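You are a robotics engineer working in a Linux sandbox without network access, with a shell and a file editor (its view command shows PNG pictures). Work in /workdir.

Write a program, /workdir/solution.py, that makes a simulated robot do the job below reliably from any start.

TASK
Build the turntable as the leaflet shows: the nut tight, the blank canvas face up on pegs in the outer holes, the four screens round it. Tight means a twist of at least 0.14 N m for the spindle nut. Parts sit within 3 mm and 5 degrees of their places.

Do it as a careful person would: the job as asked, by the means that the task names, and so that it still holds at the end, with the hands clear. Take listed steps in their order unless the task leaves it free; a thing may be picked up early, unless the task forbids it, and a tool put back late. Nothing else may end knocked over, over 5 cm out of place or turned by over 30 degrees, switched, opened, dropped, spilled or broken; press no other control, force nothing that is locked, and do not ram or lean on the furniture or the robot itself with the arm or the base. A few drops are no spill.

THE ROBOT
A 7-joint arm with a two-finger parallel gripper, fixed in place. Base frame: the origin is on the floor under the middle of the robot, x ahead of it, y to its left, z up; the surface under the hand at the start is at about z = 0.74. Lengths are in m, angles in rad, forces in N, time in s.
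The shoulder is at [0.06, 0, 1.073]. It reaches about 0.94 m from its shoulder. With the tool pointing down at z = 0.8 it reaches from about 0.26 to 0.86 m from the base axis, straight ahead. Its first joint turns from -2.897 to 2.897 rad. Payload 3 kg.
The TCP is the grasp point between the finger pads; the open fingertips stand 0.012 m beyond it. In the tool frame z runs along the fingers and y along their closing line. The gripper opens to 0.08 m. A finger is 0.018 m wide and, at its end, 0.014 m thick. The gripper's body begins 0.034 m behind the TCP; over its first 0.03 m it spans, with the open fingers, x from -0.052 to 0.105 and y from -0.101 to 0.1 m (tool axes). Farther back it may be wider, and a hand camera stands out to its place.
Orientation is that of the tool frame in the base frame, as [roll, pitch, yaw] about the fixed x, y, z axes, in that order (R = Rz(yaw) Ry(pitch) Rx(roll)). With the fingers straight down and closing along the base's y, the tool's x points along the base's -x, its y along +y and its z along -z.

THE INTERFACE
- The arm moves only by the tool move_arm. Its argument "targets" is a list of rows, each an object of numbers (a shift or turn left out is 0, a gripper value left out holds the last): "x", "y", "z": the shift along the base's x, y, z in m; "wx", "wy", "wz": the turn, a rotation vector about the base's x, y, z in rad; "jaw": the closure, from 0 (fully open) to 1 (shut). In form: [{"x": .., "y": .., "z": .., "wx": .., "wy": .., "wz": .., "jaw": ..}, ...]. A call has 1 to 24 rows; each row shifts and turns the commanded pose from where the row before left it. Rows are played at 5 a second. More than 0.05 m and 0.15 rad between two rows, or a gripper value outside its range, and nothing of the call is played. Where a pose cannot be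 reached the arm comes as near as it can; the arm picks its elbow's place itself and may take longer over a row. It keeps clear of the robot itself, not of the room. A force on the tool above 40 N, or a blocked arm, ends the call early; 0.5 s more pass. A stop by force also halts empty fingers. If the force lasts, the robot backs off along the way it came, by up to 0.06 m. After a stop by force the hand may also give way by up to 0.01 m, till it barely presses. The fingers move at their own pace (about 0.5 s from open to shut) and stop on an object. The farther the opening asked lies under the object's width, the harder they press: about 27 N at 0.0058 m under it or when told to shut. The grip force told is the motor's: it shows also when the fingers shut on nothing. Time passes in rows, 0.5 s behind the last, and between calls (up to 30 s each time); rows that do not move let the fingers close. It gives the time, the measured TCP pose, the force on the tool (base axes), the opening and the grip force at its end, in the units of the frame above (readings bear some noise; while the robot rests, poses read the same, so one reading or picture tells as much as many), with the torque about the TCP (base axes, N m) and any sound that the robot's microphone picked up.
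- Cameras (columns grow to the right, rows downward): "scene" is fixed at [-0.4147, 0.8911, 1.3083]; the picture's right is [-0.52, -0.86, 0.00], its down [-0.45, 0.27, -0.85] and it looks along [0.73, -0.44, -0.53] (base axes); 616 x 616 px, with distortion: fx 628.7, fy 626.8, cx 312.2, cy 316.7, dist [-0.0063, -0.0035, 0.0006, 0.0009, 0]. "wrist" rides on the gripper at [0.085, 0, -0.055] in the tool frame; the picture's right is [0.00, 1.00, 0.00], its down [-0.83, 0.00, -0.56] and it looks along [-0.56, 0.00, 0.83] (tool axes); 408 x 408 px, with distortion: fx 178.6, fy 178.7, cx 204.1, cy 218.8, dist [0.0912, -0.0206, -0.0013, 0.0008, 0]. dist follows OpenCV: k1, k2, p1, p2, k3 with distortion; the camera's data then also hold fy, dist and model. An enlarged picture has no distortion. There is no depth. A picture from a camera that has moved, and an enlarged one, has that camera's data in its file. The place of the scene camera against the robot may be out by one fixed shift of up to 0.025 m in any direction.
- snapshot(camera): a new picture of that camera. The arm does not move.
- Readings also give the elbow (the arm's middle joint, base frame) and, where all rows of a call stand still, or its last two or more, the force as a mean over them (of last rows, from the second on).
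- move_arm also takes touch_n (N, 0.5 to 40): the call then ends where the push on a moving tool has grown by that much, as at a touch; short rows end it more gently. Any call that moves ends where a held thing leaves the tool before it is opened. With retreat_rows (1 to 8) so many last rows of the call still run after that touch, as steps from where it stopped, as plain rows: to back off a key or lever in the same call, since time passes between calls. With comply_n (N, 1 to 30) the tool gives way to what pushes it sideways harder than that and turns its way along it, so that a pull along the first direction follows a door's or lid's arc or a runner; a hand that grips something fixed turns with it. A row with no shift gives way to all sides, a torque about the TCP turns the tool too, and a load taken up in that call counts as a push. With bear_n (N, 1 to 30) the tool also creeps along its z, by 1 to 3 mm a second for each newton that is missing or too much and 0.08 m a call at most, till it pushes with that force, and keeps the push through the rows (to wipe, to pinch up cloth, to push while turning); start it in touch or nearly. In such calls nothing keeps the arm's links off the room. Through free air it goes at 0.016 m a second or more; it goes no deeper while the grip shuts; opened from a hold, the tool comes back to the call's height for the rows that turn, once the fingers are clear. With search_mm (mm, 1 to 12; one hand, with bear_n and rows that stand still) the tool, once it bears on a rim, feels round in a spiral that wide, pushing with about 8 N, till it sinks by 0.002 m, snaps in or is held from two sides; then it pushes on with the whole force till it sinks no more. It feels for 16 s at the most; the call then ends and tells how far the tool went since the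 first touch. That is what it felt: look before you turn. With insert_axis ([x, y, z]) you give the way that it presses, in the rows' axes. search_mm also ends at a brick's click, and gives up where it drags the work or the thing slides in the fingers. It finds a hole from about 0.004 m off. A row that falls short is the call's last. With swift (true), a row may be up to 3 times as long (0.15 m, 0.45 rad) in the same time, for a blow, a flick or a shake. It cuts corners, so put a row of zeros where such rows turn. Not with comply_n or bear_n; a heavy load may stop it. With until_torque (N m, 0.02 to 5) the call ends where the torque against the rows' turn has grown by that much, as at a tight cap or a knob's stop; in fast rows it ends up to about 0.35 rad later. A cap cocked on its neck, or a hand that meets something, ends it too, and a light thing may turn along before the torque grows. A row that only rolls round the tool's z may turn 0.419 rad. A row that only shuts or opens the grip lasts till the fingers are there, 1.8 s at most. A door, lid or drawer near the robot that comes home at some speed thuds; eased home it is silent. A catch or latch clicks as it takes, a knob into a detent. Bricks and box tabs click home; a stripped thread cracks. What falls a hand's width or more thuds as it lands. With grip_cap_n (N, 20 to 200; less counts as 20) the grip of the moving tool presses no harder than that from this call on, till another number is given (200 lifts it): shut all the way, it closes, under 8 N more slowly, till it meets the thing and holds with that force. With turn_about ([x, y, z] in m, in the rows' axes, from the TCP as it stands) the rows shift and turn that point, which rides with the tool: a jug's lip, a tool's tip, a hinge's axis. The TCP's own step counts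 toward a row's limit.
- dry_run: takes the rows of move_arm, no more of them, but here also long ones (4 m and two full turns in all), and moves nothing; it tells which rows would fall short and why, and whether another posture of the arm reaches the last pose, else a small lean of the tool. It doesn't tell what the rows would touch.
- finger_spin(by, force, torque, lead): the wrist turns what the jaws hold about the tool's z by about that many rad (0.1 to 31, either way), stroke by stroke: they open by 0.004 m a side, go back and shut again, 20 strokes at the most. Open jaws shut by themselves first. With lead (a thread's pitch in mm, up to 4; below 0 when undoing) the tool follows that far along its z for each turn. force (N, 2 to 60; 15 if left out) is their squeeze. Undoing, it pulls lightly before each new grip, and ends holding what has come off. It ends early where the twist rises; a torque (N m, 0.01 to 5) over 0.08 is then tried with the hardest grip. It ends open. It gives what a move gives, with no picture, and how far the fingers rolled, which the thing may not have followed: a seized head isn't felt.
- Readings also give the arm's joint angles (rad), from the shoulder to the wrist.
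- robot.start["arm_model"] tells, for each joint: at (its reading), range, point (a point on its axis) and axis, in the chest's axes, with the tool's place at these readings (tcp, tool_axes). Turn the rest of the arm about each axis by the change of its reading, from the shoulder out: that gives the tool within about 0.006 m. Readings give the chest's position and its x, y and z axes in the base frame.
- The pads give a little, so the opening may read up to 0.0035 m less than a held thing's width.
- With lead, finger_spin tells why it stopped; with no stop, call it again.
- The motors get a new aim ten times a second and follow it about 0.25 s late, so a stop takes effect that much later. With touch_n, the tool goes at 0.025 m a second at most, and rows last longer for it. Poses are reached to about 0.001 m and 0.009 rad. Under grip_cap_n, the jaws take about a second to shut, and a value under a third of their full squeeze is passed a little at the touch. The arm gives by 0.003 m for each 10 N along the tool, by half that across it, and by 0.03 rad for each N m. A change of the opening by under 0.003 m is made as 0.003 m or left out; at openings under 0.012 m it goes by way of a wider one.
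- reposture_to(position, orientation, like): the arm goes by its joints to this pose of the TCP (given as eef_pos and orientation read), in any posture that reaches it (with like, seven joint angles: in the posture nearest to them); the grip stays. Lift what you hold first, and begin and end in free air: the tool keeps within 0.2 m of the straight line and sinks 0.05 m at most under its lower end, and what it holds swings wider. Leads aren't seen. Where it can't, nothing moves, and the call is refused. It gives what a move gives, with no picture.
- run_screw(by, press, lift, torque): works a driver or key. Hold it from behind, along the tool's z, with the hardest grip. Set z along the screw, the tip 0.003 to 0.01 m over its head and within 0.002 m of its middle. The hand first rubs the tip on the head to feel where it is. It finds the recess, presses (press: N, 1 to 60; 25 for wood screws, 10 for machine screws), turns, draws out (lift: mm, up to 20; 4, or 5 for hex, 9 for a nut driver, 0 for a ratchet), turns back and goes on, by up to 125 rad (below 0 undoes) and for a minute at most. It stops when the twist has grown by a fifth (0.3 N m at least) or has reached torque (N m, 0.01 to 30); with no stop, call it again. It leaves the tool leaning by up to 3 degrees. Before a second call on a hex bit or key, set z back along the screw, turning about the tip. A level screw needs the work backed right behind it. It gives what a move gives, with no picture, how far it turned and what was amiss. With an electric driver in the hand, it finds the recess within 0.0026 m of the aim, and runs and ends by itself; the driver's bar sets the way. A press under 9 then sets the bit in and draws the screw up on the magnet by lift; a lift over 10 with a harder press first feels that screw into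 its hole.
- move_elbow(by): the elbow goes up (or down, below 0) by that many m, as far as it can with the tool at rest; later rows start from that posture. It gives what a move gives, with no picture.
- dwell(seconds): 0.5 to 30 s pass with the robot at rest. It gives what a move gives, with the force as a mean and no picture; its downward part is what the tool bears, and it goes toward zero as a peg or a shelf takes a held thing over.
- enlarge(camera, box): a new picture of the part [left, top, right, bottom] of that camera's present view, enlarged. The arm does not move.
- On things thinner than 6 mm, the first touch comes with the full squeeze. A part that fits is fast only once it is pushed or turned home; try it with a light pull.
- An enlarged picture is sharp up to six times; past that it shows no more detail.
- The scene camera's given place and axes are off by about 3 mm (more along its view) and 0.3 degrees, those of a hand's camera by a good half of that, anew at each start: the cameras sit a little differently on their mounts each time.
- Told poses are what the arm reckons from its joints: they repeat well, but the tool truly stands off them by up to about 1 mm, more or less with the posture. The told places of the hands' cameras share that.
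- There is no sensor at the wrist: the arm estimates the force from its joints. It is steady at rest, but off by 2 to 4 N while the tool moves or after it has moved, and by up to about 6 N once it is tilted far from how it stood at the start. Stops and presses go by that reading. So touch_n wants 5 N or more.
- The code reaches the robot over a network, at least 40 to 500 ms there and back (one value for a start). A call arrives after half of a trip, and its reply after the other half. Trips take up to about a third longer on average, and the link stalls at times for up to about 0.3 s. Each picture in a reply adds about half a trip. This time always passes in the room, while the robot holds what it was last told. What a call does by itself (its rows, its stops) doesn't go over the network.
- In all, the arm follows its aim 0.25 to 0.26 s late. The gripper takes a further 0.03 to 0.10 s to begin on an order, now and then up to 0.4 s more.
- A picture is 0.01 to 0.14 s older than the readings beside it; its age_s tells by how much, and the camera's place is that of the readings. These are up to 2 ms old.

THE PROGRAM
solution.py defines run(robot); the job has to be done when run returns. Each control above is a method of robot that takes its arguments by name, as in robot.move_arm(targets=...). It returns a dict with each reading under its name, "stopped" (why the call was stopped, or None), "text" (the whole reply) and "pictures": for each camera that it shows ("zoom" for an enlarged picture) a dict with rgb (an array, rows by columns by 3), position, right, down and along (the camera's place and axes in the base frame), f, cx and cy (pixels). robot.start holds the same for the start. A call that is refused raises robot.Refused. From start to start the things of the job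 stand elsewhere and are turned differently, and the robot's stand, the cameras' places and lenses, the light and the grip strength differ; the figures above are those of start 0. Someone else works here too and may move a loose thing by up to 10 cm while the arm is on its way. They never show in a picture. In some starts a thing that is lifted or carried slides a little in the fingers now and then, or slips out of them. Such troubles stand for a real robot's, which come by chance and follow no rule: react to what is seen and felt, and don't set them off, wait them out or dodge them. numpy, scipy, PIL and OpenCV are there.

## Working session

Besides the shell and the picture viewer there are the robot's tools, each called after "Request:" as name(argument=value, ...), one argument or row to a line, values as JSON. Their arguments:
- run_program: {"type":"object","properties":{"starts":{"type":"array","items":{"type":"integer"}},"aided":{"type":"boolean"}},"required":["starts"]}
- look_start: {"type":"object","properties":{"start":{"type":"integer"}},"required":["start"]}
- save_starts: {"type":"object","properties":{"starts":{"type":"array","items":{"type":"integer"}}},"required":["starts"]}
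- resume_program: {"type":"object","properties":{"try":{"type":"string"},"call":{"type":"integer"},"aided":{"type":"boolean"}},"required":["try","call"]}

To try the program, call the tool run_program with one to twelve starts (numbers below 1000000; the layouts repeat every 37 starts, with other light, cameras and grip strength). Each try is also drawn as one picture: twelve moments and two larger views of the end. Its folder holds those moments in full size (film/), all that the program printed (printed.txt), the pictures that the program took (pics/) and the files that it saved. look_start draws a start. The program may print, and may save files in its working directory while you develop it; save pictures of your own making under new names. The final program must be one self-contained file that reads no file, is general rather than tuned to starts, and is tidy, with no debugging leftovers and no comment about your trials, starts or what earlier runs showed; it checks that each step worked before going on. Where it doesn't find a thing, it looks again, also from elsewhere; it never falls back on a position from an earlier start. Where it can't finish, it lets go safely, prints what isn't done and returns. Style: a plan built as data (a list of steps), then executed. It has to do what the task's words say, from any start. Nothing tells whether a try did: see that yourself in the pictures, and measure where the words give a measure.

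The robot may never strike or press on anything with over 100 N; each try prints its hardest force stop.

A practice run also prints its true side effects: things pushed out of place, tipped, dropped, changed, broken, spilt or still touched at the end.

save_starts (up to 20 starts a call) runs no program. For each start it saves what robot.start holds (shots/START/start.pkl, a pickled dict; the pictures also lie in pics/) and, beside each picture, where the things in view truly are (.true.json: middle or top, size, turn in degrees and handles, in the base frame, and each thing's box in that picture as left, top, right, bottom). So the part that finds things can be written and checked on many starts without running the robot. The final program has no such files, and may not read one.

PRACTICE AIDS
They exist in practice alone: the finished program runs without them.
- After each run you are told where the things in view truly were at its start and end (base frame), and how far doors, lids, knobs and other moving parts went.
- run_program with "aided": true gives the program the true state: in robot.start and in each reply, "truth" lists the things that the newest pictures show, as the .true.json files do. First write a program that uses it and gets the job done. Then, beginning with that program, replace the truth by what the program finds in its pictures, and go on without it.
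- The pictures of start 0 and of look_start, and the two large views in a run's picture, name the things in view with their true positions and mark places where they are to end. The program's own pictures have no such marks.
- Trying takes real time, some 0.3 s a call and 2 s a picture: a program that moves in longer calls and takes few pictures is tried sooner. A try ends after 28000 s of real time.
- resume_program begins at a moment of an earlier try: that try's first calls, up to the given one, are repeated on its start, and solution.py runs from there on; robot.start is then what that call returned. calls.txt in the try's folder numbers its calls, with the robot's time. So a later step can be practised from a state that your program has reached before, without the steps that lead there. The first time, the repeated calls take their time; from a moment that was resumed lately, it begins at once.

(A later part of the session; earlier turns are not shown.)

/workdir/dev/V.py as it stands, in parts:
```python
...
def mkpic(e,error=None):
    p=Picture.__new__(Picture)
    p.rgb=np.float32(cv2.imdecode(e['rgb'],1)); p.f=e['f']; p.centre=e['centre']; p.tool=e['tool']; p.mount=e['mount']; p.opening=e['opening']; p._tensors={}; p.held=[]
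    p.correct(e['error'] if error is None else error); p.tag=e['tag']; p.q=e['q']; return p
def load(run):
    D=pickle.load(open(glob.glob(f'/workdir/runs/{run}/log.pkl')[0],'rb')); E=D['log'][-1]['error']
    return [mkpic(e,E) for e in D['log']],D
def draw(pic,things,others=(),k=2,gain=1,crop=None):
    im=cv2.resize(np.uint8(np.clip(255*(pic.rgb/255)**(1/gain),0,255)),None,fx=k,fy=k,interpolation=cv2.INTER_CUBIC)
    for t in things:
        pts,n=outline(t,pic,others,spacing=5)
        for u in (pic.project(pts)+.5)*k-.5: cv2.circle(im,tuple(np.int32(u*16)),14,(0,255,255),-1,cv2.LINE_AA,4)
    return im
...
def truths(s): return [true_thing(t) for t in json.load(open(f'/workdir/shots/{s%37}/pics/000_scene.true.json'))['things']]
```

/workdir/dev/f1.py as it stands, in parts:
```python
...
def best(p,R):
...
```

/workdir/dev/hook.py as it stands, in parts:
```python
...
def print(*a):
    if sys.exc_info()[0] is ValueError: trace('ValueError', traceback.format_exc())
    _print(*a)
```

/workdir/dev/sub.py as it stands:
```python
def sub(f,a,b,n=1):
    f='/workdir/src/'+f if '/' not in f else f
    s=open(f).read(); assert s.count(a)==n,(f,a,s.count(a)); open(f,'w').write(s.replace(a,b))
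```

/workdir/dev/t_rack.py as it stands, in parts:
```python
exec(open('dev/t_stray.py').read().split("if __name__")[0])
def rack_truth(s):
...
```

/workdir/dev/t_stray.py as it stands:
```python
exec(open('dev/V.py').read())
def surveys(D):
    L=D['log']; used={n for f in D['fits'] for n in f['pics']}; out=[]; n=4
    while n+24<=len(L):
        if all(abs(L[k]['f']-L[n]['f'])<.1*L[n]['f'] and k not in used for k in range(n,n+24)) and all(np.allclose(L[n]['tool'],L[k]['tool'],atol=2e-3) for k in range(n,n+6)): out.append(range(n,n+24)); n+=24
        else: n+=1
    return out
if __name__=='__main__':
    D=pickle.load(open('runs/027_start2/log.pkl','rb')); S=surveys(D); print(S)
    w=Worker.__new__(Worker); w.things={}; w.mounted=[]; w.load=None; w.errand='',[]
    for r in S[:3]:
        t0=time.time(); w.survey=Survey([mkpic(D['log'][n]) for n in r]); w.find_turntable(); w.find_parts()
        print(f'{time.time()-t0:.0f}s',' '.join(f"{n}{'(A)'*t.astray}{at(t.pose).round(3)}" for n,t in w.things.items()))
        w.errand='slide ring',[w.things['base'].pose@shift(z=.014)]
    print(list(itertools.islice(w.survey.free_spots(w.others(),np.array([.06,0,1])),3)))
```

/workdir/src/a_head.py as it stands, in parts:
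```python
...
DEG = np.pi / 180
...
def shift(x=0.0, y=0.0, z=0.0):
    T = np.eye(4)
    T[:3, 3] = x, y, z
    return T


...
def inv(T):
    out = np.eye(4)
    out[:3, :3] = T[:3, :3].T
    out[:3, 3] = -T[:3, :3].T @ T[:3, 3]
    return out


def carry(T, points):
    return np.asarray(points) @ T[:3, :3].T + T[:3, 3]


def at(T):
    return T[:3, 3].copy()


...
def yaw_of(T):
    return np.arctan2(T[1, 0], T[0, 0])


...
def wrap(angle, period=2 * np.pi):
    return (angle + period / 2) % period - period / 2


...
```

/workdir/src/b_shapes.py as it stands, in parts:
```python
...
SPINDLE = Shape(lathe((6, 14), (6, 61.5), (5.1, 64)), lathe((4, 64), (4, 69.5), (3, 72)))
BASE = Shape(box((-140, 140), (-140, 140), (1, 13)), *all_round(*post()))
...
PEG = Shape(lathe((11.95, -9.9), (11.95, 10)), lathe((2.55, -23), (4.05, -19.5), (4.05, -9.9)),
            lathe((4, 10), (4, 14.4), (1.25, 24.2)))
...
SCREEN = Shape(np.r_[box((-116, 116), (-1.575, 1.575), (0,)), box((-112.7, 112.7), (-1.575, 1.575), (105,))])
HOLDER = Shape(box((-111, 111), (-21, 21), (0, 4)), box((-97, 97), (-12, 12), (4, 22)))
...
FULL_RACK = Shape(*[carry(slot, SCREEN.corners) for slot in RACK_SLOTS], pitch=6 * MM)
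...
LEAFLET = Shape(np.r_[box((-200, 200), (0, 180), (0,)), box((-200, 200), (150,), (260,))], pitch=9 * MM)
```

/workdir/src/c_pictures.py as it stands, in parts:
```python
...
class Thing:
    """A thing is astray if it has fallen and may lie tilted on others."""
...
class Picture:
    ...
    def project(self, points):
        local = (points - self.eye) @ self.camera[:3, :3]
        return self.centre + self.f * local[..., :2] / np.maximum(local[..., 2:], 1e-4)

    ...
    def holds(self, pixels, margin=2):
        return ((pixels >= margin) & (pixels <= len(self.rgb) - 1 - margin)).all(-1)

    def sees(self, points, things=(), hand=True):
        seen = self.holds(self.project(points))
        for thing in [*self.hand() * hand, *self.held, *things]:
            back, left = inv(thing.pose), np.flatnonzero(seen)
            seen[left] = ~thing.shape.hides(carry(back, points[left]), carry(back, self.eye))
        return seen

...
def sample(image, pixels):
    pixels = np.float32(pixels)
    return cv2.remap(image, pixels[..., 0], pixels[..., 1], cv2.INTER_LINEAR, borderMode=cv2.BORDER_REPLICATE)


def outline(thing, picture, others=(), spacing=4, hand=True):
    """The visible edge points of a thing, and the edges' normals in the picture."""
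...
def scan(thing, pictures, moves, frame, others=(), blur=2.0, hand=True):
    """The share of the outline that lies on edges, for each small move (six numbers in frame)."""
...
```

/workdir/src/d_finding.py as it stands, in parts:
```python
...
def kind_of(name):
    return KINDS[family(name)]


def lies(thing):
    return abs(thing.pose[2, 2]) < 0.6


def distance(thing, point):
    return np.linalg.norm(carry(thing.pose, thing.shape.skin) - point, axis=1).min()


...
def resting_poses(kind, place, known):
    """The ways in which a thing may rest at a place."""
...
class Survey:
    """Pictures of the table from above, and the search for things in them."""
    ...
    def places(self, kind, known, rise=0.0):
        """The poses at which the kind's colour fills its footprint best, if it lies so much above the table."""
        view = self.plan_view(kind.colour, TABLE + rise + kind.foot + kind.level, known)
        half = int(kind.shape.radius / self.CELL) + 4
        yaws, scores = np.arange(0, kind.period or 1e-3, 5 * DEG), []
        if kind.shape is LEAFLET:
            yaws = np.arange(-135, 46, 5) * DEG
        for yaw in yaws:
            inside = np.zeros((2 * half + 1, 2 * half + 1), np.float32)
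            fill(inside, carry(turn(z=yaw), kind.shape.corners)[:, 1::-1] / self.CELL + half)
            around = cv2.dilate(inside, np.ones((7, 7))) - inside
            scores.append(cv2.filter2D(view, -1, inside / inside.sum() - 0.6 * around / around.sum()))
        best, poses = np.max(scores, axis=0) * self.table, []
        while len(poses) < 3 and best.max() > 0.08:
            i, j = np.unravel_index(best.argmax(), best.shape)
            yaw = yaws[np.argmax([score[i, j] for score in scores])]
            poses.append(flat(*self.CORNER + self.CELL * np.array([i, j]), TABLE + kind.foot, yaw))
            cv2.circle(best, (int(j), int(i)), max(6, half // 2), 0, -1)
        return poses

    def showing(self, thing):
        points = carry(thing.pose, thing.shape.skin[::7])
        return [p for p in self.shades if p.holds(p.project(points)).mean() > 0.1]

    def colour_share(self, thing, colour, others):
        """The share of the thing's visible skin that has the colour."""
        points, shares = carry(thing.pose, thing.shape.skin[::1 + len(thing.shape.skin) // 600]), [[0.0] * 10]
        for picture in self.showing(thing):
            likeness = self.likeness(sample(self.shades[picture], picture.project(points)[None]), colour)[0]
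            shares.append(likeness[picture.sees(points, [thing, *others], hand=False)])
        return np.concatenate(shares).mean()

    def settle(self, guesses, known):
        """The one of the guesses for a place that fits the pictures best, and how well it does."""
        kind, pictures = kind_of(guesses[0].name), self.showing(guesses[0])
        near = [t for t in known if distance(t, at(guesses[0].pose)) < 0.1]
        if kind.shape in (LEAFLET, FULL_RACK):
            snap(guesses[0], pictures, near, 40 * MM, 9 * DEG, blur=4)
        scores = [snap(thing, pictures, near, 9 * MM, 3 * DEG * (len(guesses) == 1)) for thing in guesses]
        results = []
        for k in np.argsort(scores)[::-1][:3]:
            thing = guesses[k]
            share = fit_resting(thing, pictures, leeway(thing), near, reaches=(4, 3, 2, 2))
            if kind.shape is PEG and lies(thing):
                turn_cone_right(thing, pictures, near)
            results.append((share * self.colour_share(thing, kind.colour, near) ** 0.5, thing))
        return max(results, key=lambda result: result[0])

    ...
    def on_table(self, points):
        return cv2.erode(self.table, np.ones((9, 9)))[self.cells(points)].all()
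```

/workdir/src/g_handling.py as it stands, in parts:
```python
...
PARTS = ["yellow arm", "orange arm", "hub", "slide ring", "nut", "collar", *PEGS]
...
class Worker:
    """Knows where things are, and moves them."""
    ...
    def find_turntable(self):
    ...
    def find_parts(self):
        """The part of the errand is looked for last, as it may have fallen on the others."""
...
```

View /workdir/dev/m.png

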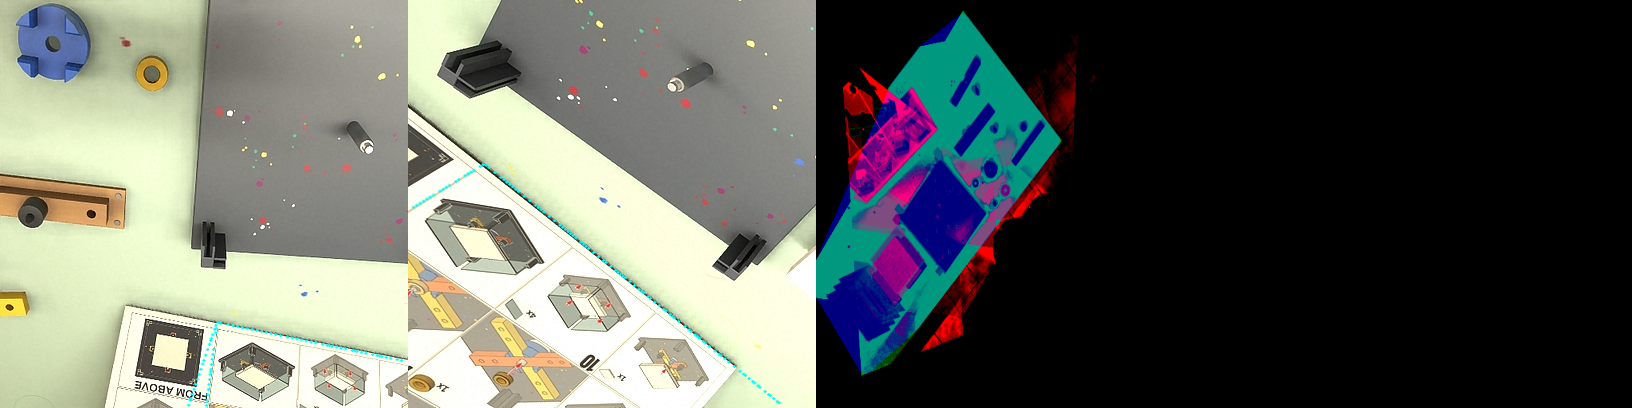

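```bash
cd /workdir && cat > dev/t_survey.py <<'E'
# first surveys of all logs: rank of the true place, merits of true and false candidates
exec(open('dev/t_stray.py').read().split("if __name__")[0])
def first(run):
    c=f'/tmp/surv/{run}.pkl'
    if not os.path.exists(c):
        D=pickle.load(open(f'runs/{run}/log.pkl','rb')); S=surveys(D) if 'fits' in D else []
        os.makedirs('/tmp/surv',exist_ok=True)
        pickle.dump([D['log'][n] for n in S[0]] if S and S[0][0]<6 else None,open(c,'wb'))
    return pickle.load(open(c,'rb'))
if __name__=='__main__':
  runs=[os.path.basename(os.path.dirname(f)) for pat in sys.argv[3:] for f in sorted(glob.glob(f'runs/{pat}/log.pkl'))][int(sys.argv[1])::int(sys.argv[2])]
  orig=Survey.settle; R=[]
  def settle(self,guesses,known):
    r=orig(self,guesses,known); R.append(r); return r
  Survey.settle=settle
  for run in runs:
    E=first(run)
    if not E: continue
    R.clear(); t0=time.time(); T=truths(int(run.split('start')[1]))
    w=Worker.__new__(Worker); w.things={}; w.mounted=[]; w.load=None; w.errand='',[]; w.left_at=np.zeros(3)
    w.survey=Survey([mkpic(e) for e in E]); w.find_turntable(); w.find_parts()
    def err(t): return min([np.linalg.norm(at(t.pose)-at(x.pose)) for x in T if x.shape is t.shape] or [np.linalg.norm(at(t.pose)-np.mean([at(x.pose) for x in T if x.shape is SCREEN],0)) if t.shape is FULL_RACK else 0])
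    bad=[f'{n}:{err(t)*1e3:.0f}' for n,t in w.things.items() if err(t)>.005]+[n+':missing' for n in ['canvas','rack','leaflet','holder',*PARTS] if n not in w.things]
    pegs=[(m,err(t)<.006) for m,t in R if t.shape is PEG]
    ranks=[[t for m,t in R if t.name==n].index(next(t for m,t in R if t.name==n and np.allclose(t.pose,w.things[n].pose))) for n in w.things if n in PARTS+['leaflet']]
    low=min((m,t.name) for m,t in R if t.name in w.things and t.shape is not PEG and np.allclose(t.pose,w.things[t.name].pose))
    fals=max([(m,t.name) for m,t in R if err(t)>.02 and t.shape not in (PEG,FULL_RACK)] or [(0,'')])
    L=w.things['leaflet'].pose; b=carry(inv(L),at(w.things['base'].pose))
    print(f"{run:12s} {time.time()-t0:3.0f}s peg true {min(m for m,ok in pegs if ok):.2f} false {max([m for m,ok in pegs if not ok] or [0]):.2f} ranks {''.join(map(str,ranks))} low {low[0]:.2f} {low[1][:6]} false {fals[0]:.2f} {fals[1][:6]} leaf {(b[:2]*1e3).round()} {wrap(yaw_of(L)-yaw_of(w.things['base'].pose),np.pi/2)/DEG:.0f} {[round(float(m),2) for m,t in R if t.shape is LEAFLET]}",*bad,flush=True)
E
export OMP_NUM_THREADS=1; (python dev/t_survey.py 0 2 '016*' '02[6-9]*' '03[23]*' > /tmp/s0.txt 2>&1 & python dev/t_survey.py 1 2 '016*' '02[6-9]*' '03[23]*' > /tmp/s1.txt 2>&1; wait); sort /tmp/s0.txt /tmp/s1.txt
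```

```text
026_start17   10s peg true 0.46 false 0.20 ranks 20010002000 low 0.31 nut false 0.38 yellow leaf [ -54. -221.] 11 [0.28, 0.4, 0.51]
026_start8    10s peg true 0.50 false 0.30 ranks 00012001010 low 0.32 nut false 0.42 yellow leaf [ -31. -279.] 5 [0.59, 0.45, 0.32]
027_start0    10s peg true 0.45 false 0.29 ranks 00000002110 low 0.37 nut false 0.38 canvas leaf [ 103. -208.] -8 [0.47, 0.25, 0.39]
027_start10   10s peg true 0.51 false 0.38 ranks 20002001200 low 0.29 slide  false 0.33 canvas leaf [404. 169.] -2 [0.43, 0.27, 0.44] slide ring:411
027_start11    9s peg true 0.40 false 0.33 ranks 10100202010 low 0.26 nut false 0.38 yellow leaf [ 139. -260.] -9 [0.51, 0.54, 0.18] orange arm:55
027_start2     8s peg true 0.60 false 0.17 ranks 00010001110 low 0.44 rack false 0.42 yellow leaf [  -9. -241.] 10 [0.65, 0.18, 0.42]
027_start5    10s peg true 0.44 false 0.21 ranks 00002002210 low 0.35 nut false 0.35 yellow leaf [ -45. -240.] 2 [0.55, 0.4, 0.44]
028_start11    9s peg true 0.40 false 0.35 ranks 10000202010 low 0.28 nut false 0.37 yellow leaf [ 139. -260.] -9 [0.51, 0.53, 0.22]
028_start18   10s peg true 0.44 false 0.30 ranks 00000000110 low 0.47 rack false 0.43 slide  leaf [  10. -293.] -4 [0.56, 0.35, 0.33]
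028_start30    9s peg true 0.47 false 0.36 ranks 10000000100 low 0.37 nut false 0.39 slide  leaf [ 164. -217.] -4 [0.52, 0.62, 0.32]
028_start31    8s peg true 0.42 false 0.14 ranks 10000002210 low 0.32 rack false 0.31 slide  leaf [ 130. -197.] -2 [0.36, 0.51, 0.4]
029_start56   11s peg true 0.48 false 0.30 ranks 00000000200 low 0.36 base false 0.35 canvas leaf [  32. -275.] -3 [0.58, 0.36, 0.41]
029_start61    9s peg true 0.55 false 0.23 ranks 10000002000 low 0.43 rack false 0.39 yellow leaf [ 100. -211.] 3 [0.45, 0.62, 0.41]
029_start62    9s peg true 0.48 false 0.20 ranks 00000002020 low 0.42 nut false 0.41 canvas leaf [  29. -245.] 13 [0.69, 0.34, 0.48]
032_start43    9s peg true 0.47 false 0.18 ranks 00000002010 low 0.32 nut false 0.40 yellow leaf [   5. -291.] 10 [0.58, 0.36, 0.34]
032_start51   10s peg true 0.37 false 0.20 ranks 00000001110 low 0.26 nut false 0.40 orange leaf [ -26. -174.] 4 [0.45, 0.37, 0.3]
032_start63    9s peg true 0.51 false 0.15 ranks 00000000200 low 0.35 orange false 0.35 yellow leaf [   8. -212.] 4 [0.58, 0.41, 0.47]
032_start64    9s peg true 0.53 false 0.24 ranks 00000001100 low 0.44 rack false 0.44 yellow leaf [ -14. -248.] -1 [0.63, 0.53, 0.43] peg 4:668
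032_start65    9s peg true 0.47 false 0.19 ranks 00000000200 low 0.39 nut false 0.38 yellow leaf [ -26. -296.] -2 [0.61, 0.39, 0.39] rack:33
032_start66   10s peg true 0.35 false 0.25 ranks 00001011200 low 0.28 nut false 0.39 yellow leaf [  90. -246.] -11 [0.53, 0.3, 0.35]
032_start70    9s peg true 0.58 false 0.38 ranks 00001000012 low 0.51 rack false 0.40 orange leaf [ -75. -256.] 2 [0.61, 0.5, 0.43]
032_start71    9s peg true 0.53 false 0.15 ranks 00000001101 low 0.35 base false 0.38 yellow leaf [  48. -222.] -3 [0.53, 0.28, 0.45]
032_start72    9s peg true 0.48 false 0.19 ranks 20010000220 low 0.34 nut false 0.40 yellow leaf [-124. -186.] 14 [0.33, 0.41, 0.47]
032_start73   10s peg true 0.59 false 0.30 ranks 20000002010 low 0.35 nut false 0.41 canvas leaf [ 342. -268.] -7 [0.49, 0.25, 0.54]
032_start74   10s peg true 0.48 false 0.26 ranks 00000001210 low 0.36 nut false 0.36 orange leaf [ 104. -209.] -9 [0.51, 0.23, 0.46]
032_start75    9s peg true 0.42 false 0.29 ranks 00000001210 low 0.37 orange false 0.37 yellow leaf [ -29. -260.] 8 [0.54, 0.38, 0.41]
033_start76    8s peg true 0.58 false 0.21 ranks 00000002110 low 0.39 nut false 0.40 yellow leaf [  -9. -239.] 10 [0.68, 0.39, 0.5]
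033_start77    9s peg true 0.49 false 0.26 ranks 00001002102 low 0.38 orange false 0.39 yellow leaf [  23. -220.] -11 [0.58, 0.31, 0.36]
033_start78   10s peg true 0.57 false 0.17 ranks 00000011210 low 0.38 rack false 0.41 orange leaf [ 155. -189.] -11 [0.57, 0.39, 0.31]
033_start79   10s peg true 0.58 false 0.26 ranks 00002002200 low 0.44 base false 0.42 orange leaf [ -46. -240.] 2 [0.61, 0.49, 0.44]
033_start80    9s peg true 0.57 false 0.30 ranks 00010000200 low 0.43 base false 0.45 orange leaf [   7. -289.] 10 [0.6, 0.48, 0.34]
033_start81    9s peg true 0.45 false 0.24 ranks 00000000110 low 0.38 nut false 0.39 orange leaf [ 123. -229.] -9 [0.64, 0.23, 0.38]
033_start82    9s peg true 0.54 false 0.23 ranks 00000002000 low 0.45 nut false 0.40 yellow leaf [ -30. -279.] 5 [0.64, 0.47, 0.43]
033_start83    9s peg true 0.52 false 0.38 ranks 00000000202 low 0.22 rack false 0.33 yellow leaf [ -44. -225.] 8 [0.58, 0.33, 0.46] rack:13
033_start84    9s peg true 0.49 false 0.38 ranks 00000000002 low 0.37 rack false 0.35 orange leaf [ -46. -202.] -2 [0.53, 0.45, 0.43]
033_start85    9s peg true 0.57 false 0.33 ranks 10002002002 low 0.39 orange false 0.42 yellow leaf [ 141. -259.] -10 [0.47, 0.48, 0.31] peg 4:197
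033_start86   10s peg true 0.47 false 0.30 ranks 00010001210 low 0.33 rack false 0.32 yellow leaf [ 194. -174.] -1 [0.52, 0.39, 0.51]
033_start87   10s peg true 0.58 false 0.35 ranks 10010000210 low 0.51 nut false 0.40 yellow leaf [ 259. -188.] -0 [0.29, 0.53, 0.52]
```

```bash
cd /workdir && cp -r src /tmp/src_bak4 && cat > /tmp/t_one.py <<'E'
# usage: run:name ... ; draws the candidates
exec(open('dev/t_survey.py').read().split("if __name__==")[0])
rows=[]
orig=Survey.settle; R=[]
def settle(self,guesses,known):
    r=orig(self,guesses,known); R.append((*r,known)); return r
Survey.settle=settle
for a in sys.argv[1:]:
    run,name=a.split(':'); R.clear(); T=truths(int(run.split('start')[1]))
    w=Worker.__new__(Worker); w.things={}; w.mounted=[]; w.load=None; w.errand='',[]; w.left_at=np.zeros(3)
    w.survey=s=Survey([mkpic(e) for e in first(run)]); w.find_turntable(); w.find_parts()
    C=[(m,t,k) for m,t,k in R if t.name==name]; C=sorted(C,key=lambda c:-c[0])[:3]; known=C[0][2]
    for x in T:
        if x.shape is C[0][1].shape and all(np.linalg.norm(at(x.pose)-at(t.pose))>.01 for t in known): C.append((*orig(s,[Thing(name,x.shape,x.pose)],known),known))
    ims=[]
    for m,t,k in C:
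        print(a,round(m,2),at(t.pose).round(3),'colour',s.colour_share(t,kind_of(name).colour,k).round(2),'table',s.colour_share(t,'table',k).round(2),len(s.showing(t)))
        p=max(s.shades,key=lambda p:p.holds(p.project(carry(t.pose,t.shape.skin)),10).mean()); ims.append(draw(p,[t],k=1))
    rows.append(np.hstack((ims+[ims[0]*0]*4)[:4]))
cv2.imwrite('dev/m.png',np.vstack(rows)[...,::-1])
E
OMP_NUM_THREADS=1 python /tmp/t_one.py '027_start10:slide ring' '032_start64:peg 4' '027_start11:orange arm'
```

```text
027_start10:slide ring 0.29 [0.592 0.56  0.74 ] colour 0.68 table 0.15 2
027_start10:slide ring 0.25 [0.708 0.759 0.74 ] colour 0.75 table 0.0 1
027_start10:slide ring 0.23 [0.528 0.633 0.74 ] colour 0.67 table 0.15 3
027_start10:slide ring 0.31 [0.323 0.25  0.74 ] colour 0.28 table 0.1 3
032_start64:peg 4 0.24 [0.584 0.869 0.752] colour 0.29 table 0.29 1
032_start64:peg 4 0.16 [1.046 0.241 0.752] colour 0.8 table 0.04 1
032_start64:peg 4 0.12 [0.531 0.907 0.752] colour 0.29 table 0.67 1
032_start64:peg 4 0.57 [0.431 0.177 0.763] colour 0.42 table 0.14 2
027_start11:orange arm 0.32 [0.572 0.068 0.74 ] colour 0.47 table 0.1 5
027_start11:orange arm 0.32 [0.533 0.105 0.74 ] colour 0.51 table 0.01 4
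027_start11:orange arm 0.29 [0.495 0.142 0.74 ] colour 0.43 table 0.19 4
027_start11:orange arm 0.31 [0.533 0.105 0.74 ] colour 0.48 table 0.01 4
```

View /workdir/dev/m.png

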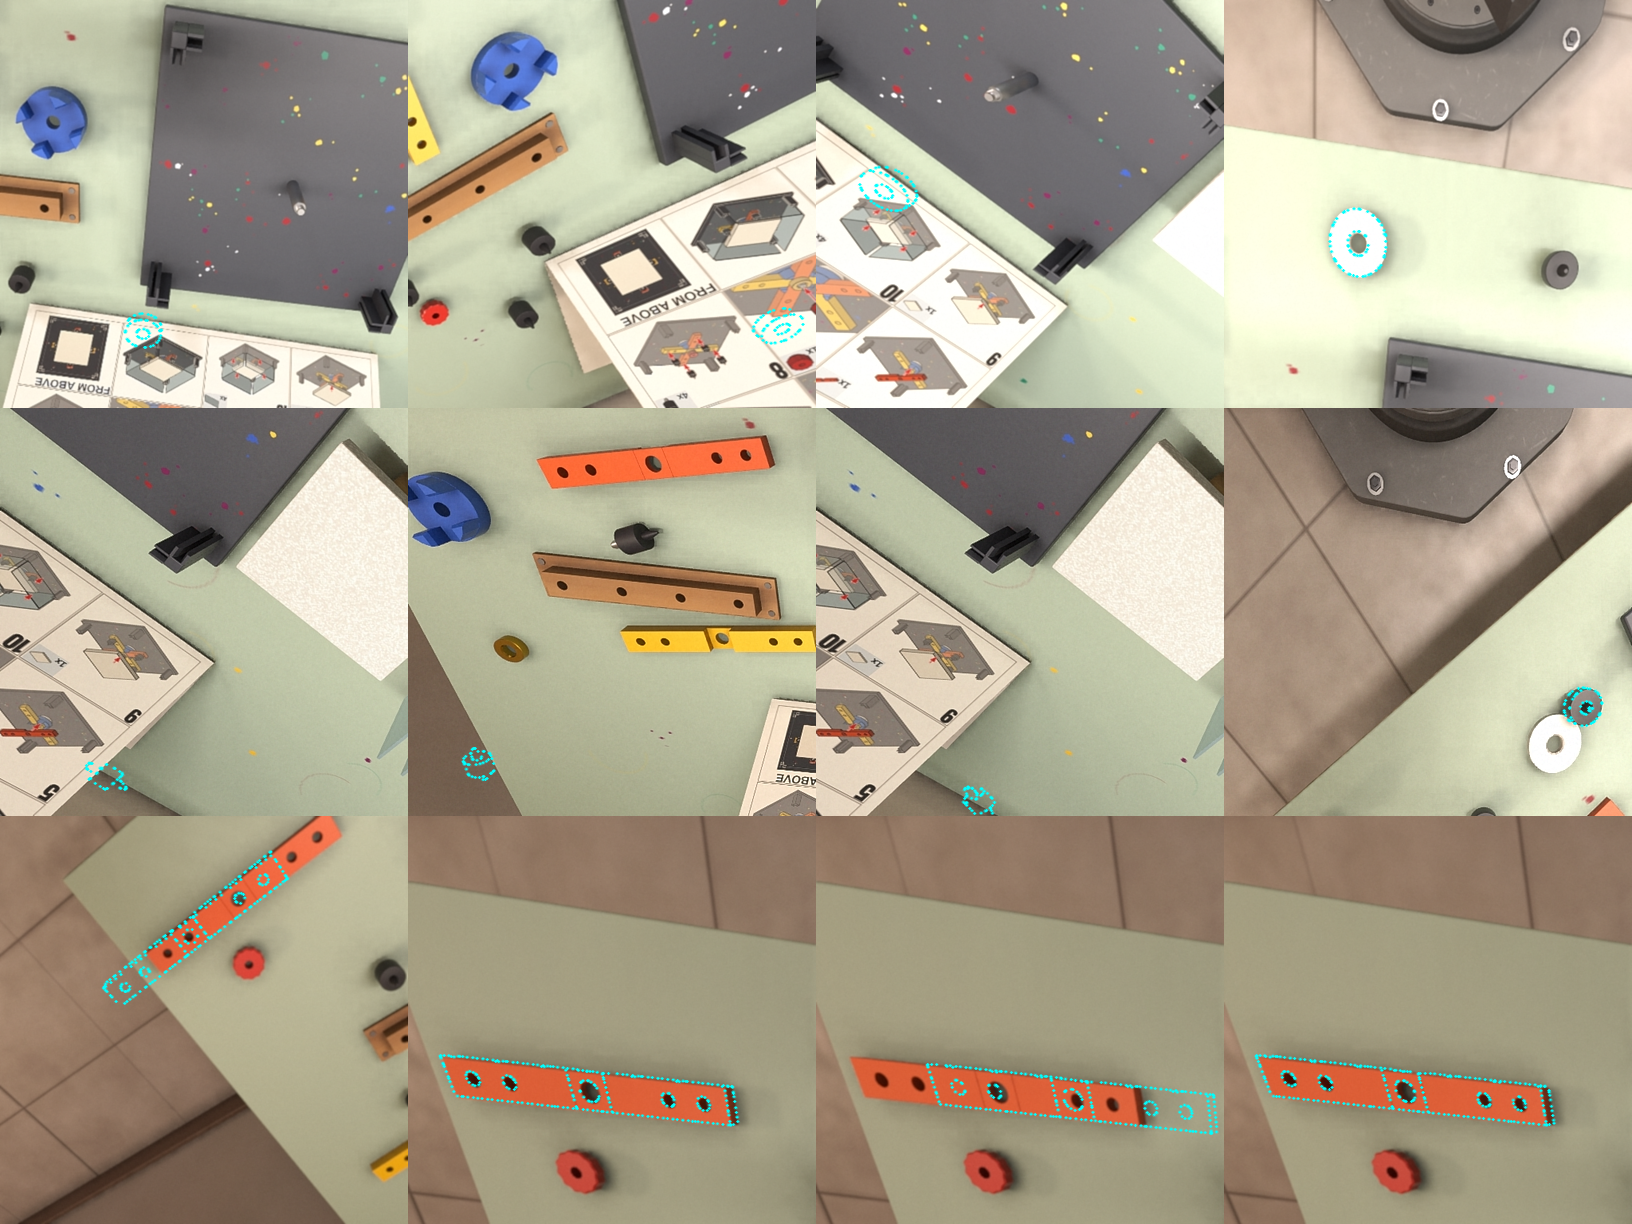

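```bash
cd /workdir && PYTHONPATH=dev python - <<'E'
from sub import sub
sub('d_finding.py','''        while len(poses) < 3 and best.max() > 0.08:''','''        while len(poses) < (8 if kind.colour in ("black", "white") else 4) and best.max() > 0.08:''')
sub('d_finding.py','''    def colour_share(self, thing, colour, others):
        """The share of the thing's visible skin that has the colour."""
        points, shares = carry(thing.pose, thing.shape.skin[::1 + len(thing.shape.skin) // 600]), [[0.0] * 10]
        for picture in self.showing(thing):
            likeness = self.likeness(sample(self.shades[picture], picture.project(points)[None]), colour)[0]
            shares.append(likeness[picture.sees(points, [thing, *others], hand=False)])
        return np.concatenate(shares).mean()
''','''    def colour_share(self, thing, colour, others):
        """The share of the thing's visible skin that has the colour."""
        points, shares = carry(thing.pose, thing.shape.skin[::1 + len(thing.shape.skin) // 600]), [[0.0] * 10]
        for picture in self.showing(thing):
            likeness = self.likeness(sample(self.shades[picture], picture.project(points)[None]), colour)[0]
            shares.append(likeness[picture.sees(points, [thing, *others], hand=False)])
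        return np.concatenate(shares).mean()
''')
sub('d_finding.py','''            results.append((share * self.colour_share(thing, kind.colour, near) ** 0.5, thing))''','''            own, bare = (self.colour_share(thing, colour, near) for colour in (kind.colour, "table"))
            results.append((share * own ** 0.5 * (1 - bare) ** 2, thing))''')
sub('d_finding.py','''p.holds(p.project(points)).mean() > 0.1]''','''p.holds(p.project(points)).mean() > 0.04]''')
E
export OMP_NUM_THREADS=1; (python dev/t_survey.py 0 2 '02[6-9]*' '03[23]*' > /tmp/s0.txt 2>&1 & python dev/t_survey.py 1 2  '02[6-9]*' '03[23]*' > /tmp/s1.txt 2>&1; wait); sort /tmp/s0.txt /tmp/s1.txt
```

```text
026_start17   12s peg true 0.25 false 0.14 ranks 20010002000 low 0.30 nut false 0.26 canvas leaf [ -54. -221.] 11 [0.25, 0.4, 0.45, 0.29]
026_start8    12s peg true 0.25 false 0.28 ranks 00012001207 low 0.25 base false 0.37 yellow leaf [ -31. -279.] 5 [0.58, 0.44, 0.23, 0.35] peg 4:305
027_start0    13s peg true 0.25 false 0.14 ranks 00000002210 low 0.30 base false 0.35 slide  leaf [ 103. -208.] -8 [0.41, 0.24, 0.34, 0.1]
027_start10   14s peg true 0.22 false 0.37 ranks 20003005733 low 0.31 slide  false 0.32 canvas leaf [404. 169.] -2 [0.34, 0.17, 0.42, 0.15] slide ring:558 peg 1:76 peg 2:115 peg 4:174
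027_start11   11s peg true 0.20 false 0.11 ranks 00007003200 low 0.24 nut false 0.35 slide  leaf [  32. -259.] -10 [0.47, 0.39, 0.18, 0.27]
027_start2    12s peg true 0.35 false 0.17 ranks 00010003210 low 0.20 rack false 0.37 yellow leaf [  -8. -241.] 10 [0.63, 0.16, 0.38, 0.48]
027_start5    14s peg true 0.22 false 0.13 ranks 00000001110 low 0.27 collar false 0.29 orange leaf [ -45. -240.] 2 [0.51, 0.37, 0.39, 0.4]
028_start11   11s peg true 0.20 false 0.12 ranks 00000003200 low 0.24 nut false 0.34 slide  leaf [  32. -259.] -10 [0.47, 0.38, 0.21, 0.36]
028_start18   13s peg true 0.26 false 0.16 ranks 00000000210 low 0.34 rack false 0.46 slide  leaf [  10. -292.] -4 [0.5, 0.32, 0.16, 0.36]
028_start30   12s peg true 0.21 false 0.11 ranks 00003001000 low 0.27 base false 0.58 slide  leaf [  60. -217.] -4 [0.46, 0.44, 0.27, 0.28] slide ring:641
028_start31   11s peg true 0.20 false 0.24 ranks 10000002214 low 0.25 base false 0.26 canvas leaf [ 130. -197.] -2 [0.27, 0.48, 0.36, 0.11] peg 4:19 rack:missing
029_start56   14s peg true 0.25 false 0.40 ranks 00000003007 low 0.28 base false 0.33 canvas leaf [  32. -275.] -3 [0.54, 0.36, 0.21, 0.41] peg 4:343
029_start61   12s peg true 0.28 false 0.19 ranks 10000000110 low 0.20 rack false 0.34 canvas leaf [ 100. -211.] 3 [0.45, 0.59, 0.39, 0.3]
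029_start62   12s peg true 0.29 false 0.15 ranks 00000004110 low 0.35 slide  false 0.37 canvas leaf [  29. -245.] 13 [0.67, 0.2, 0.46, 0.28]
032_start43   13s peg true 0.24 false 0.12 ranks 00000003210 low 0.19 rack false 0.30 orange leaf [   5. -291.] 10 [0.57, 0.35, 0.27, 0.2]
032_start51   15s peg true 0.19 false 0.30 ranks 30000004651 low 0.20 collar false 0.38 orange leaf [374.  71.] 4 [0.39, 0.19, 0.22, 0.41] peg 1:84 peg 2:118 peg 3:155
032_start63   13s peg true 0.25 false 0.17 ranks 0000003010 low 0.23 rack false 0.28 yellow leaf [   8. -212.] 4 [0.56, 0.37, 0.47, 0.41] collar:missing
032_start64   12s peg true 0.33 false 0.16 ranks 00000011106 low 0.26 rack false 0.26 yellow leaf [ -14. -248.] -1 [0.61, 0.49, 0.4, 0.26] peg 4:356
032_start65   12s peg true 0.24 false 0.19 ranks 00006003000 low 0.25 rack false 0.56 slide  leaf [ -26. -296.] -2 [0.56, 0.39, 0.4, 0.48] rack:33 slide ring:426
032_start66   12s peg true 0.17 false 0.11 ranks 00003013000 low 0.26 nut false 0.27 canvas leaf [  92. -247.] -11 [0.4, 0.28, 0.13, 0.33]
032_start70   13s peg true 0.34 false 0.22 ranks 00005005020 low 0.32 rack false 0.34 orange leaf [ -75. -256.] 2 [0.57, 0.5, 0.39, 0.33]
032_start71   12s peg true 0.32 false 0.15 ranks 00003002120 low 0.29 base false 0.31 yellow leaf [  58. -222.] -3 [0.41, 0.1, 0.24, 0.14]
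032_start72   12s peg true 0.27 false 0.12 ranks 20010003020 low 0.30 collar false 0.30 canvas leaf [-123. -186.] 14 [0.25, 0.39, 0.41, 0.28]
032_start73   13s peg true 0.31 false 0.39 ranks 20000007712 low 0.25 rack false 0.35 slide  leaf [ 351. -261.] -8 [0.4, 0.11, 0.48, 0.24] peg 1:220 peg 2:252
032_start74   15s peg true 0.29 false 0.36 ranks 30000002674 low 0.30 base false 0.33 canvas leaf [ 311. -211.] -8 [0.46, 0.09, 0.27, 0.49] peg 2:318 peg 3:363 peg 4:457
032_start75   11s peg true 0.26 false 0.27 ranks 00000003107 low 0.32 rack false 0.29 canvas leaf [ -30. -260.] 8 [0.52, 0.38, 0.23, 0.45] peg 4:349
033_start76   11s peg true 0.30 false 0.19 ranks 00000002210 low 0.21 rack false 0.34 yellow leaf [  -9. -239.] 10 [0.63, 0.35, 0.47, 0.49]
033_start77   13s peg true 0.32 false 0.15 ranks 00001002410 low 0.32 base false 0.29 canvas leaf [  23. -220.] -11 [0.54, 0.24, 0.34, 0.26]
033_start78   13s peg true 0.30 false 0.22 ranks 00000013110 low 0.23 rack false 0.34 orange leaf [ 155. -189.] -11 [0.52, 0.39, 0.24, 0.14]
033_start79   14s peg true 0.31 false 0.14 ranks 00003002206 low 0.30 rack false 0.37 orange leaf [ -46. -240.] 2 [0.57, 0.38, 0.35, 0.39]
033_start80   11s peg true 0.35 false 0.15 ranks 00010003110 low 0.24 rack false 0.40 orange leaf [   7. -289.] 10 [0.56, 0.48, 0.26, 0.18]
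033_start81   12s peg true 0.24 false 0.13 ranks 00000002100 low 0.27 collar false 0.36 slide  leaf [ 123. -229.] -9 [0.55, 0.16, 0.17, 0.32]
033_start82   12s peg true 0.33 false 0.27 ranks 00004002010 low 0.34 rack false 0.34 canvas leaf [ -30. -279.] 5 [0.63, 0.46, 0.41, 0.41]
033_start83   12s peg true 0.25 false 0.26 ranks 00000004201 low 0.21 rack false 0.29 canvas leaf [ -44. -225.] 8 [0.58, 0.24, 0.29, 0.11] rack:31 peg 4:600
033_start84   11s peg true 0.25 false 0.20 ranks 00000005000 low 0.25 rack false 0.31 canvas leaf [ -46. -202.] -2 [0.46, 0.43, 0.4, 0.39]
033_start85   10s peg true 0.30 false 0.16 ranks 00000002006 low 0.31 rack false 0.25 canvas leaf [  32. -259.] -9 [0.39, 0.28, 0.25, 0.35]
033_start86   11s peg true 0.23 false 0.26 ranks 20017003113 low 0.24 rack false 0.42 slide  leaf [  85. -171.] -1 [0.37, 0.35, 0.39, 0.33] slide ring:544 peg 4:274
033_start87   11s peg true 0.32 false 0.36 ranks 20010002202 low 0.36 rack false 0.43 slide  leaf [ 150. -187.] -0 [0.21, 0.35, 0.45, 0.26] peg 4:213
```

```bash
cd /workdir && cp /tmp/src_bak4/d_finding.py src/ && PYTHONPATH=dev python - <<'E'
from sub import sub
sub('d_finding.py','''        while len(poses) < 3 and best.max() > 0.08:''','''        while len(poses) < (8 if kind.colour in ("black", "white") else 4) and best.max() > 0.08:''')
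E
cat > /tmp/t_feat.py <<'E'
exec(open('dev/t_survey.py').read().split("if __name__==")[0])
runs=[os.path.basename(os.path.dirname(f)) for pat in sys.argv[3:] for f in sorted(glob.glob(f'runs/{pat}/log.pkl'))][int(sys.argv[1])::int(sys.argv[2])]
OUT=[]
for run in runs:
    E=first(run)
    if not E: continue
    T=truths(int(run.split('start')[1])); s=Survey([mkpic(e) for e in E]); known=[]
    def err(t): return min([np.linalg.norm(at(t.pose)-at(x.pose)) for x in T if x.shape is t.shape] or [np.linalg.norm(at(t.pose)-np.mean([at(x.pose) for x in T if x.shape is SCREEN],0)) if t.shape is FULL_RACK else -1])
    for name in ['base','canvas','leaflet','holder','rack',*PARTS]:
        kind=kind_of(name); covering=[t for t in known if t.shape is not (HOLDER if kind.shape is PEG else BASE)]; C=[]
        for k,place in enumerate(s.places(kind,covering)):
            m,t=s.settle([Thing(name,kind.shape,p) for p in resting_poses(kind,place,known)],known)
            if any(x.shape is t.shape and np.linalg.norm(at(x.pose)-at(t.pose))<.018 for x in known): continue
            near=[x for x in known if distance(x,at(t.pose))<.1]; P=s.showing(t); own=s.colour_share(t,kind.colour,near); fr=shift(*at(t.pose))
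            C.append(dict(run=run,name=name,k=k,pose=t.pose,err=err(t),merit=m,own=own,share=m/max(own,1e-6)**.5,bare=s.colour_share(t,'table',near),
               s1=scan(t,P,np.zeros((1,6)),fr,near,1.0)[0],s2=scan(t,P,np.zeros((1,6)),fr,near,2.0)[0],n=sum(len(outline(t,p,near)[0]) for p in P),np=len(P),on=s.on_table(at(t.pose)[None]),lies=lies(t)))
        OUT+=C
        good=[c for c in C if c['err']<.006] or C
        best=max(good,key=lambda c:c['s1']*c['own']**.5*(1-c['bare'])**2)
        known.append(Thing(name,kind.shape,best['pose']))
        if name=='base': known.append(Thing('spindle',SPINDLE,best['pose']))
pickle.dump(OUT,open(f'/tmp/feat{sys.argv[1]}.pkl','wb'))
E
export OMP_NUM_THREADS=1; (python /tmp/t_feat.py 0 2 '02[6-9]*' '03[23]*' & python /tmp/t_feat.py 1 2  '02[6-9]*' '03[23]*'; wait)
cat > /tmp/t_feat2.py <<'E'
import pickle,numpy as np
F=pickle.load(open('/tmp/feat0.pkl','rb'))+pickle.load(open('/tmp/feat1.pkl','rb'))
M={'old':lambda c:c['merit'],'s1*own.5':lambda c:c['s1']*c['own']**.5,'s2*own.5':lambda c:c['s2']*c['own']**.5,'s1*own.25':lambda c:c['s1']*c['own']**.25,
's1*own.5*n':lambda c:c['s1']*c['own']**.5*c['n']/(c['n']+30),'s1*own.25*n':lambda c:c['s1']*c['own']**.25*c['n']/(c['n']+30)}
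for fam in ['base','canvas','rack','yellow arm','orange arm','hub','slide ring','nut','collar','peg']:
    C=[c for c in F if c['name'].startswith(fam)]; print(fam,sum(c['err']<.006 for c in C))
    for k,f in M.items():
        t=np.sort([f(c) for c in C if c['err']<.006]); b=np.sort([f(c) for c in C if c['err']>.015]+[0]*3)
        print(f'   {k:12s} true',t[:3].round(2),np.median(t).round(2),'false',b[-3:].round(2))
E
python /tmp/t_feat2.py
```

```text
base 38
   old          true [0.32 0.34 0.35] 0.43 false [0.23 0.23 0.24]
   s1*own.5     true [0.38 0.4  0.41] 0.46 false [0.16 0.17 0.18]
   s2*own.5     true [0.41 0.42 0.42] 0.46 false [0.18 0.19 0.19]
   s1*own.25    true [0.46 0.47 0.5 ] 0.56 false [0.19 0.19 0.19]
   s1*own.5*n   true [0.38 0.39 0.41] 0.45 false [0.16 0.17 0.18]
   s1*own.25*n  true [0.45 0.47 0.49] 0.55 false [0.19 0.19 0.19]
canvas 38
   old          true [0.45 0.52 0.53] 0.7 false [0.41 0.41 0.48]
   s1*own.5     true [0.58 0.6  0.62] 0.71 false [0.3  0.3  0.36]
   s2*own.5     true [0.58 0.59 0.6 ] 0.65 false [0.31 0.31 0.32]
   s1*own.25    true [0.65 0.66 0.72] 0.79 false [0.35 0.36 0.42]
   s1*own.5*n   true [0.56 0.57 0.58] 0.68 false [0.28 0.29 0.35]
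   s1*own.25*n  true [0.62 0.63 0.68] 0.75 false [0.34 0.34 0.4 ]
rack 56
   old          true [0.22 0.31 0.32] 0.45 false [0.44 0.44 0.44]
   s1*own.5     true [0.12 0.31 0.32] 0.43 false [0.36 0.38 0.41]
   s2*own.5     true [0.14 0.3  0.34] 0.44 false [0.38 0.38 0.42]
   s1*own.25    true [0.13 0.42 0.43] 0.53 false [0.41 0.44 0.45]
   s1*own.5*n   true [0.11 0.29 0.31] 0.42 false [0.35 0.36 0.39]
   s1*own.25*n  true [0.13 0.41 0.41] 0.51 false [0.4  0.43 0.43]
yellow arm 38
   old          true [0.38 0.42 0.46] 0.57 false [0.44 0.44 0.46]
   s1*own.5     true [0.56 0.56 0.58] 0.72 false [0.36 0.37 0.39]
   s2*own.5     true [0.5  0.54 0.57] 0.65 false [0.36 0.36 0.39]
   s1*own.25    true [0.67 0.68 0.69] 0.77 false [0.41 0.42 0.43]
   s1*own.5*n   true [0.54 0.54 0.56] 0.69 false [0.33 0.34 0.38]
   s1*own.25*n  true [0.65 0.65 0.66] 0.75 false [0.38 0.4  0.41]
orange arm 38
   old          true [0.32 0.34 0.35] 0.48 false [0.41 0.42 0.45]
   s1*own.5     true [0.42 0.44 0.47] 0.62 false [0.38 0.39 0.43]
   s2*own.5     true [0.39 0.43 0.47] 0.61 false [0.37 0.37 0.45]
   s1*own.25    true [0.55 0.59 0.59] 0.71 false [0.44 0.46 0.47]
   s1*own.5*n   true [0.41 0.42 0.45] 0.61 false [0.36 0.37 0.41]
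   s1*own.25*n  true [0.5  0.54 0.57] 0.69 false [0.42 0.43 0.45]
hub 85
   old          true [0.21 0.21 0.22] 0.52 false [0.15 0.17 0.17]
   s1*own.5     true [0.12 0.14 0.15] 0.55 false [0.07 0.1  0.1 ]
   s2*own.5     true [0.12 0.14 0.17] 0.47 false [0.09 0.12 0.13]
   s1*own.25    true [0.14 0.14 0.16] 0.59 false [0.09 0.12 0.12]
   s1*own.5*n   true [0.12 0.13 0.15] 0.51 false [0.07 0.1  0.1 ]
   s1*own.25*n  true [0.13 0.14 0.16] 0.55 false [0.09 0.11 0.12]
slide ring 102
   old          true [0.22 0.23 0.26] 0.52 false [0.5  0.56 0.58]
   s1*own.5     true [0.25 0.26 0.26] 0.64 false [0.25 0.25 0.27]
   s2*own.5     true [0.23 0.29 0.31] 0.62 false [0.28 0.28 0.31]
   s1*own.25    true [0.28 0.29 0.29] 0.74 false [0.28 0.29 0.32]
   s1*own.5*n   true [0.21 0.23 0.24] 0.57 false [0.18 0.18 0.18]
   s1*own.25*n  true [0.24 0.25 0.27] 0.66 false [0.21 0.21 0.22]
nut 44
   old          true [0.2  0.23 0.24] 0.38 false [0 0 0]
   s1*own.5     true [0.24 0.25 0.26] 0.65 false [0 0 0]
   s2*own.5     true [0.31 0.33 0.33] 0.64 false [0 0 0]
   s1*own.25    true [0.28 0.28 0.3 ] 0.73 false [0 0 0]
   s1*own.5*n   true [0.17 0.21 0.21] 0.55 false [0 0 0]
   s1*own.25*n  true [0.19 0.23 0.24] 0.62 false [0 0 0]
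collar 64
   old          true [0.15 0.16 0.17] 0.43 false [0.   0.03 0.07]
   s1*own.5     true [0.23 0.24 0.24] 0.64 false [0.   0.03 0.04]
   s2*own.5     true [0.26 0.28 0.28] 0.66 false [0.   0.04 0.05]
   s1*own.25    true [0.27 0.27 0.27] 0.69 false [0.   0.06 0.08]
   s1*own.5*n   true [0.19 0.2  0.21] 0.5 false [0.   0.03 0.03]
   s1*own.25*n  true [0.21 0.24 0.24] 0.55 false [0.   0.05 0.06]
peg 396
   old          true [0.35 0.35 0.35] 0.54 false [0.4  0.4  0.44]
   s1*own.5     true [0.31 0.31 0.31] 0.52 false [0.29 0.29 0.3 ]
   s2*own.5     true [0.2 0.2 0.2] 0.46 false [0.35 0.35 0.35]
   s1*own.25    true [0.35 0.35 0.35] 0.63 false [0.35 0.37 0.37]
   s1*own.5*n   true [0.25 0.25 0.25] 0.42 false [0.17 0.21 0.21]
   s1*own.25*n  true [0.3 0.3 0.3] 0.51 false [0.18 0.26 0.26]
```

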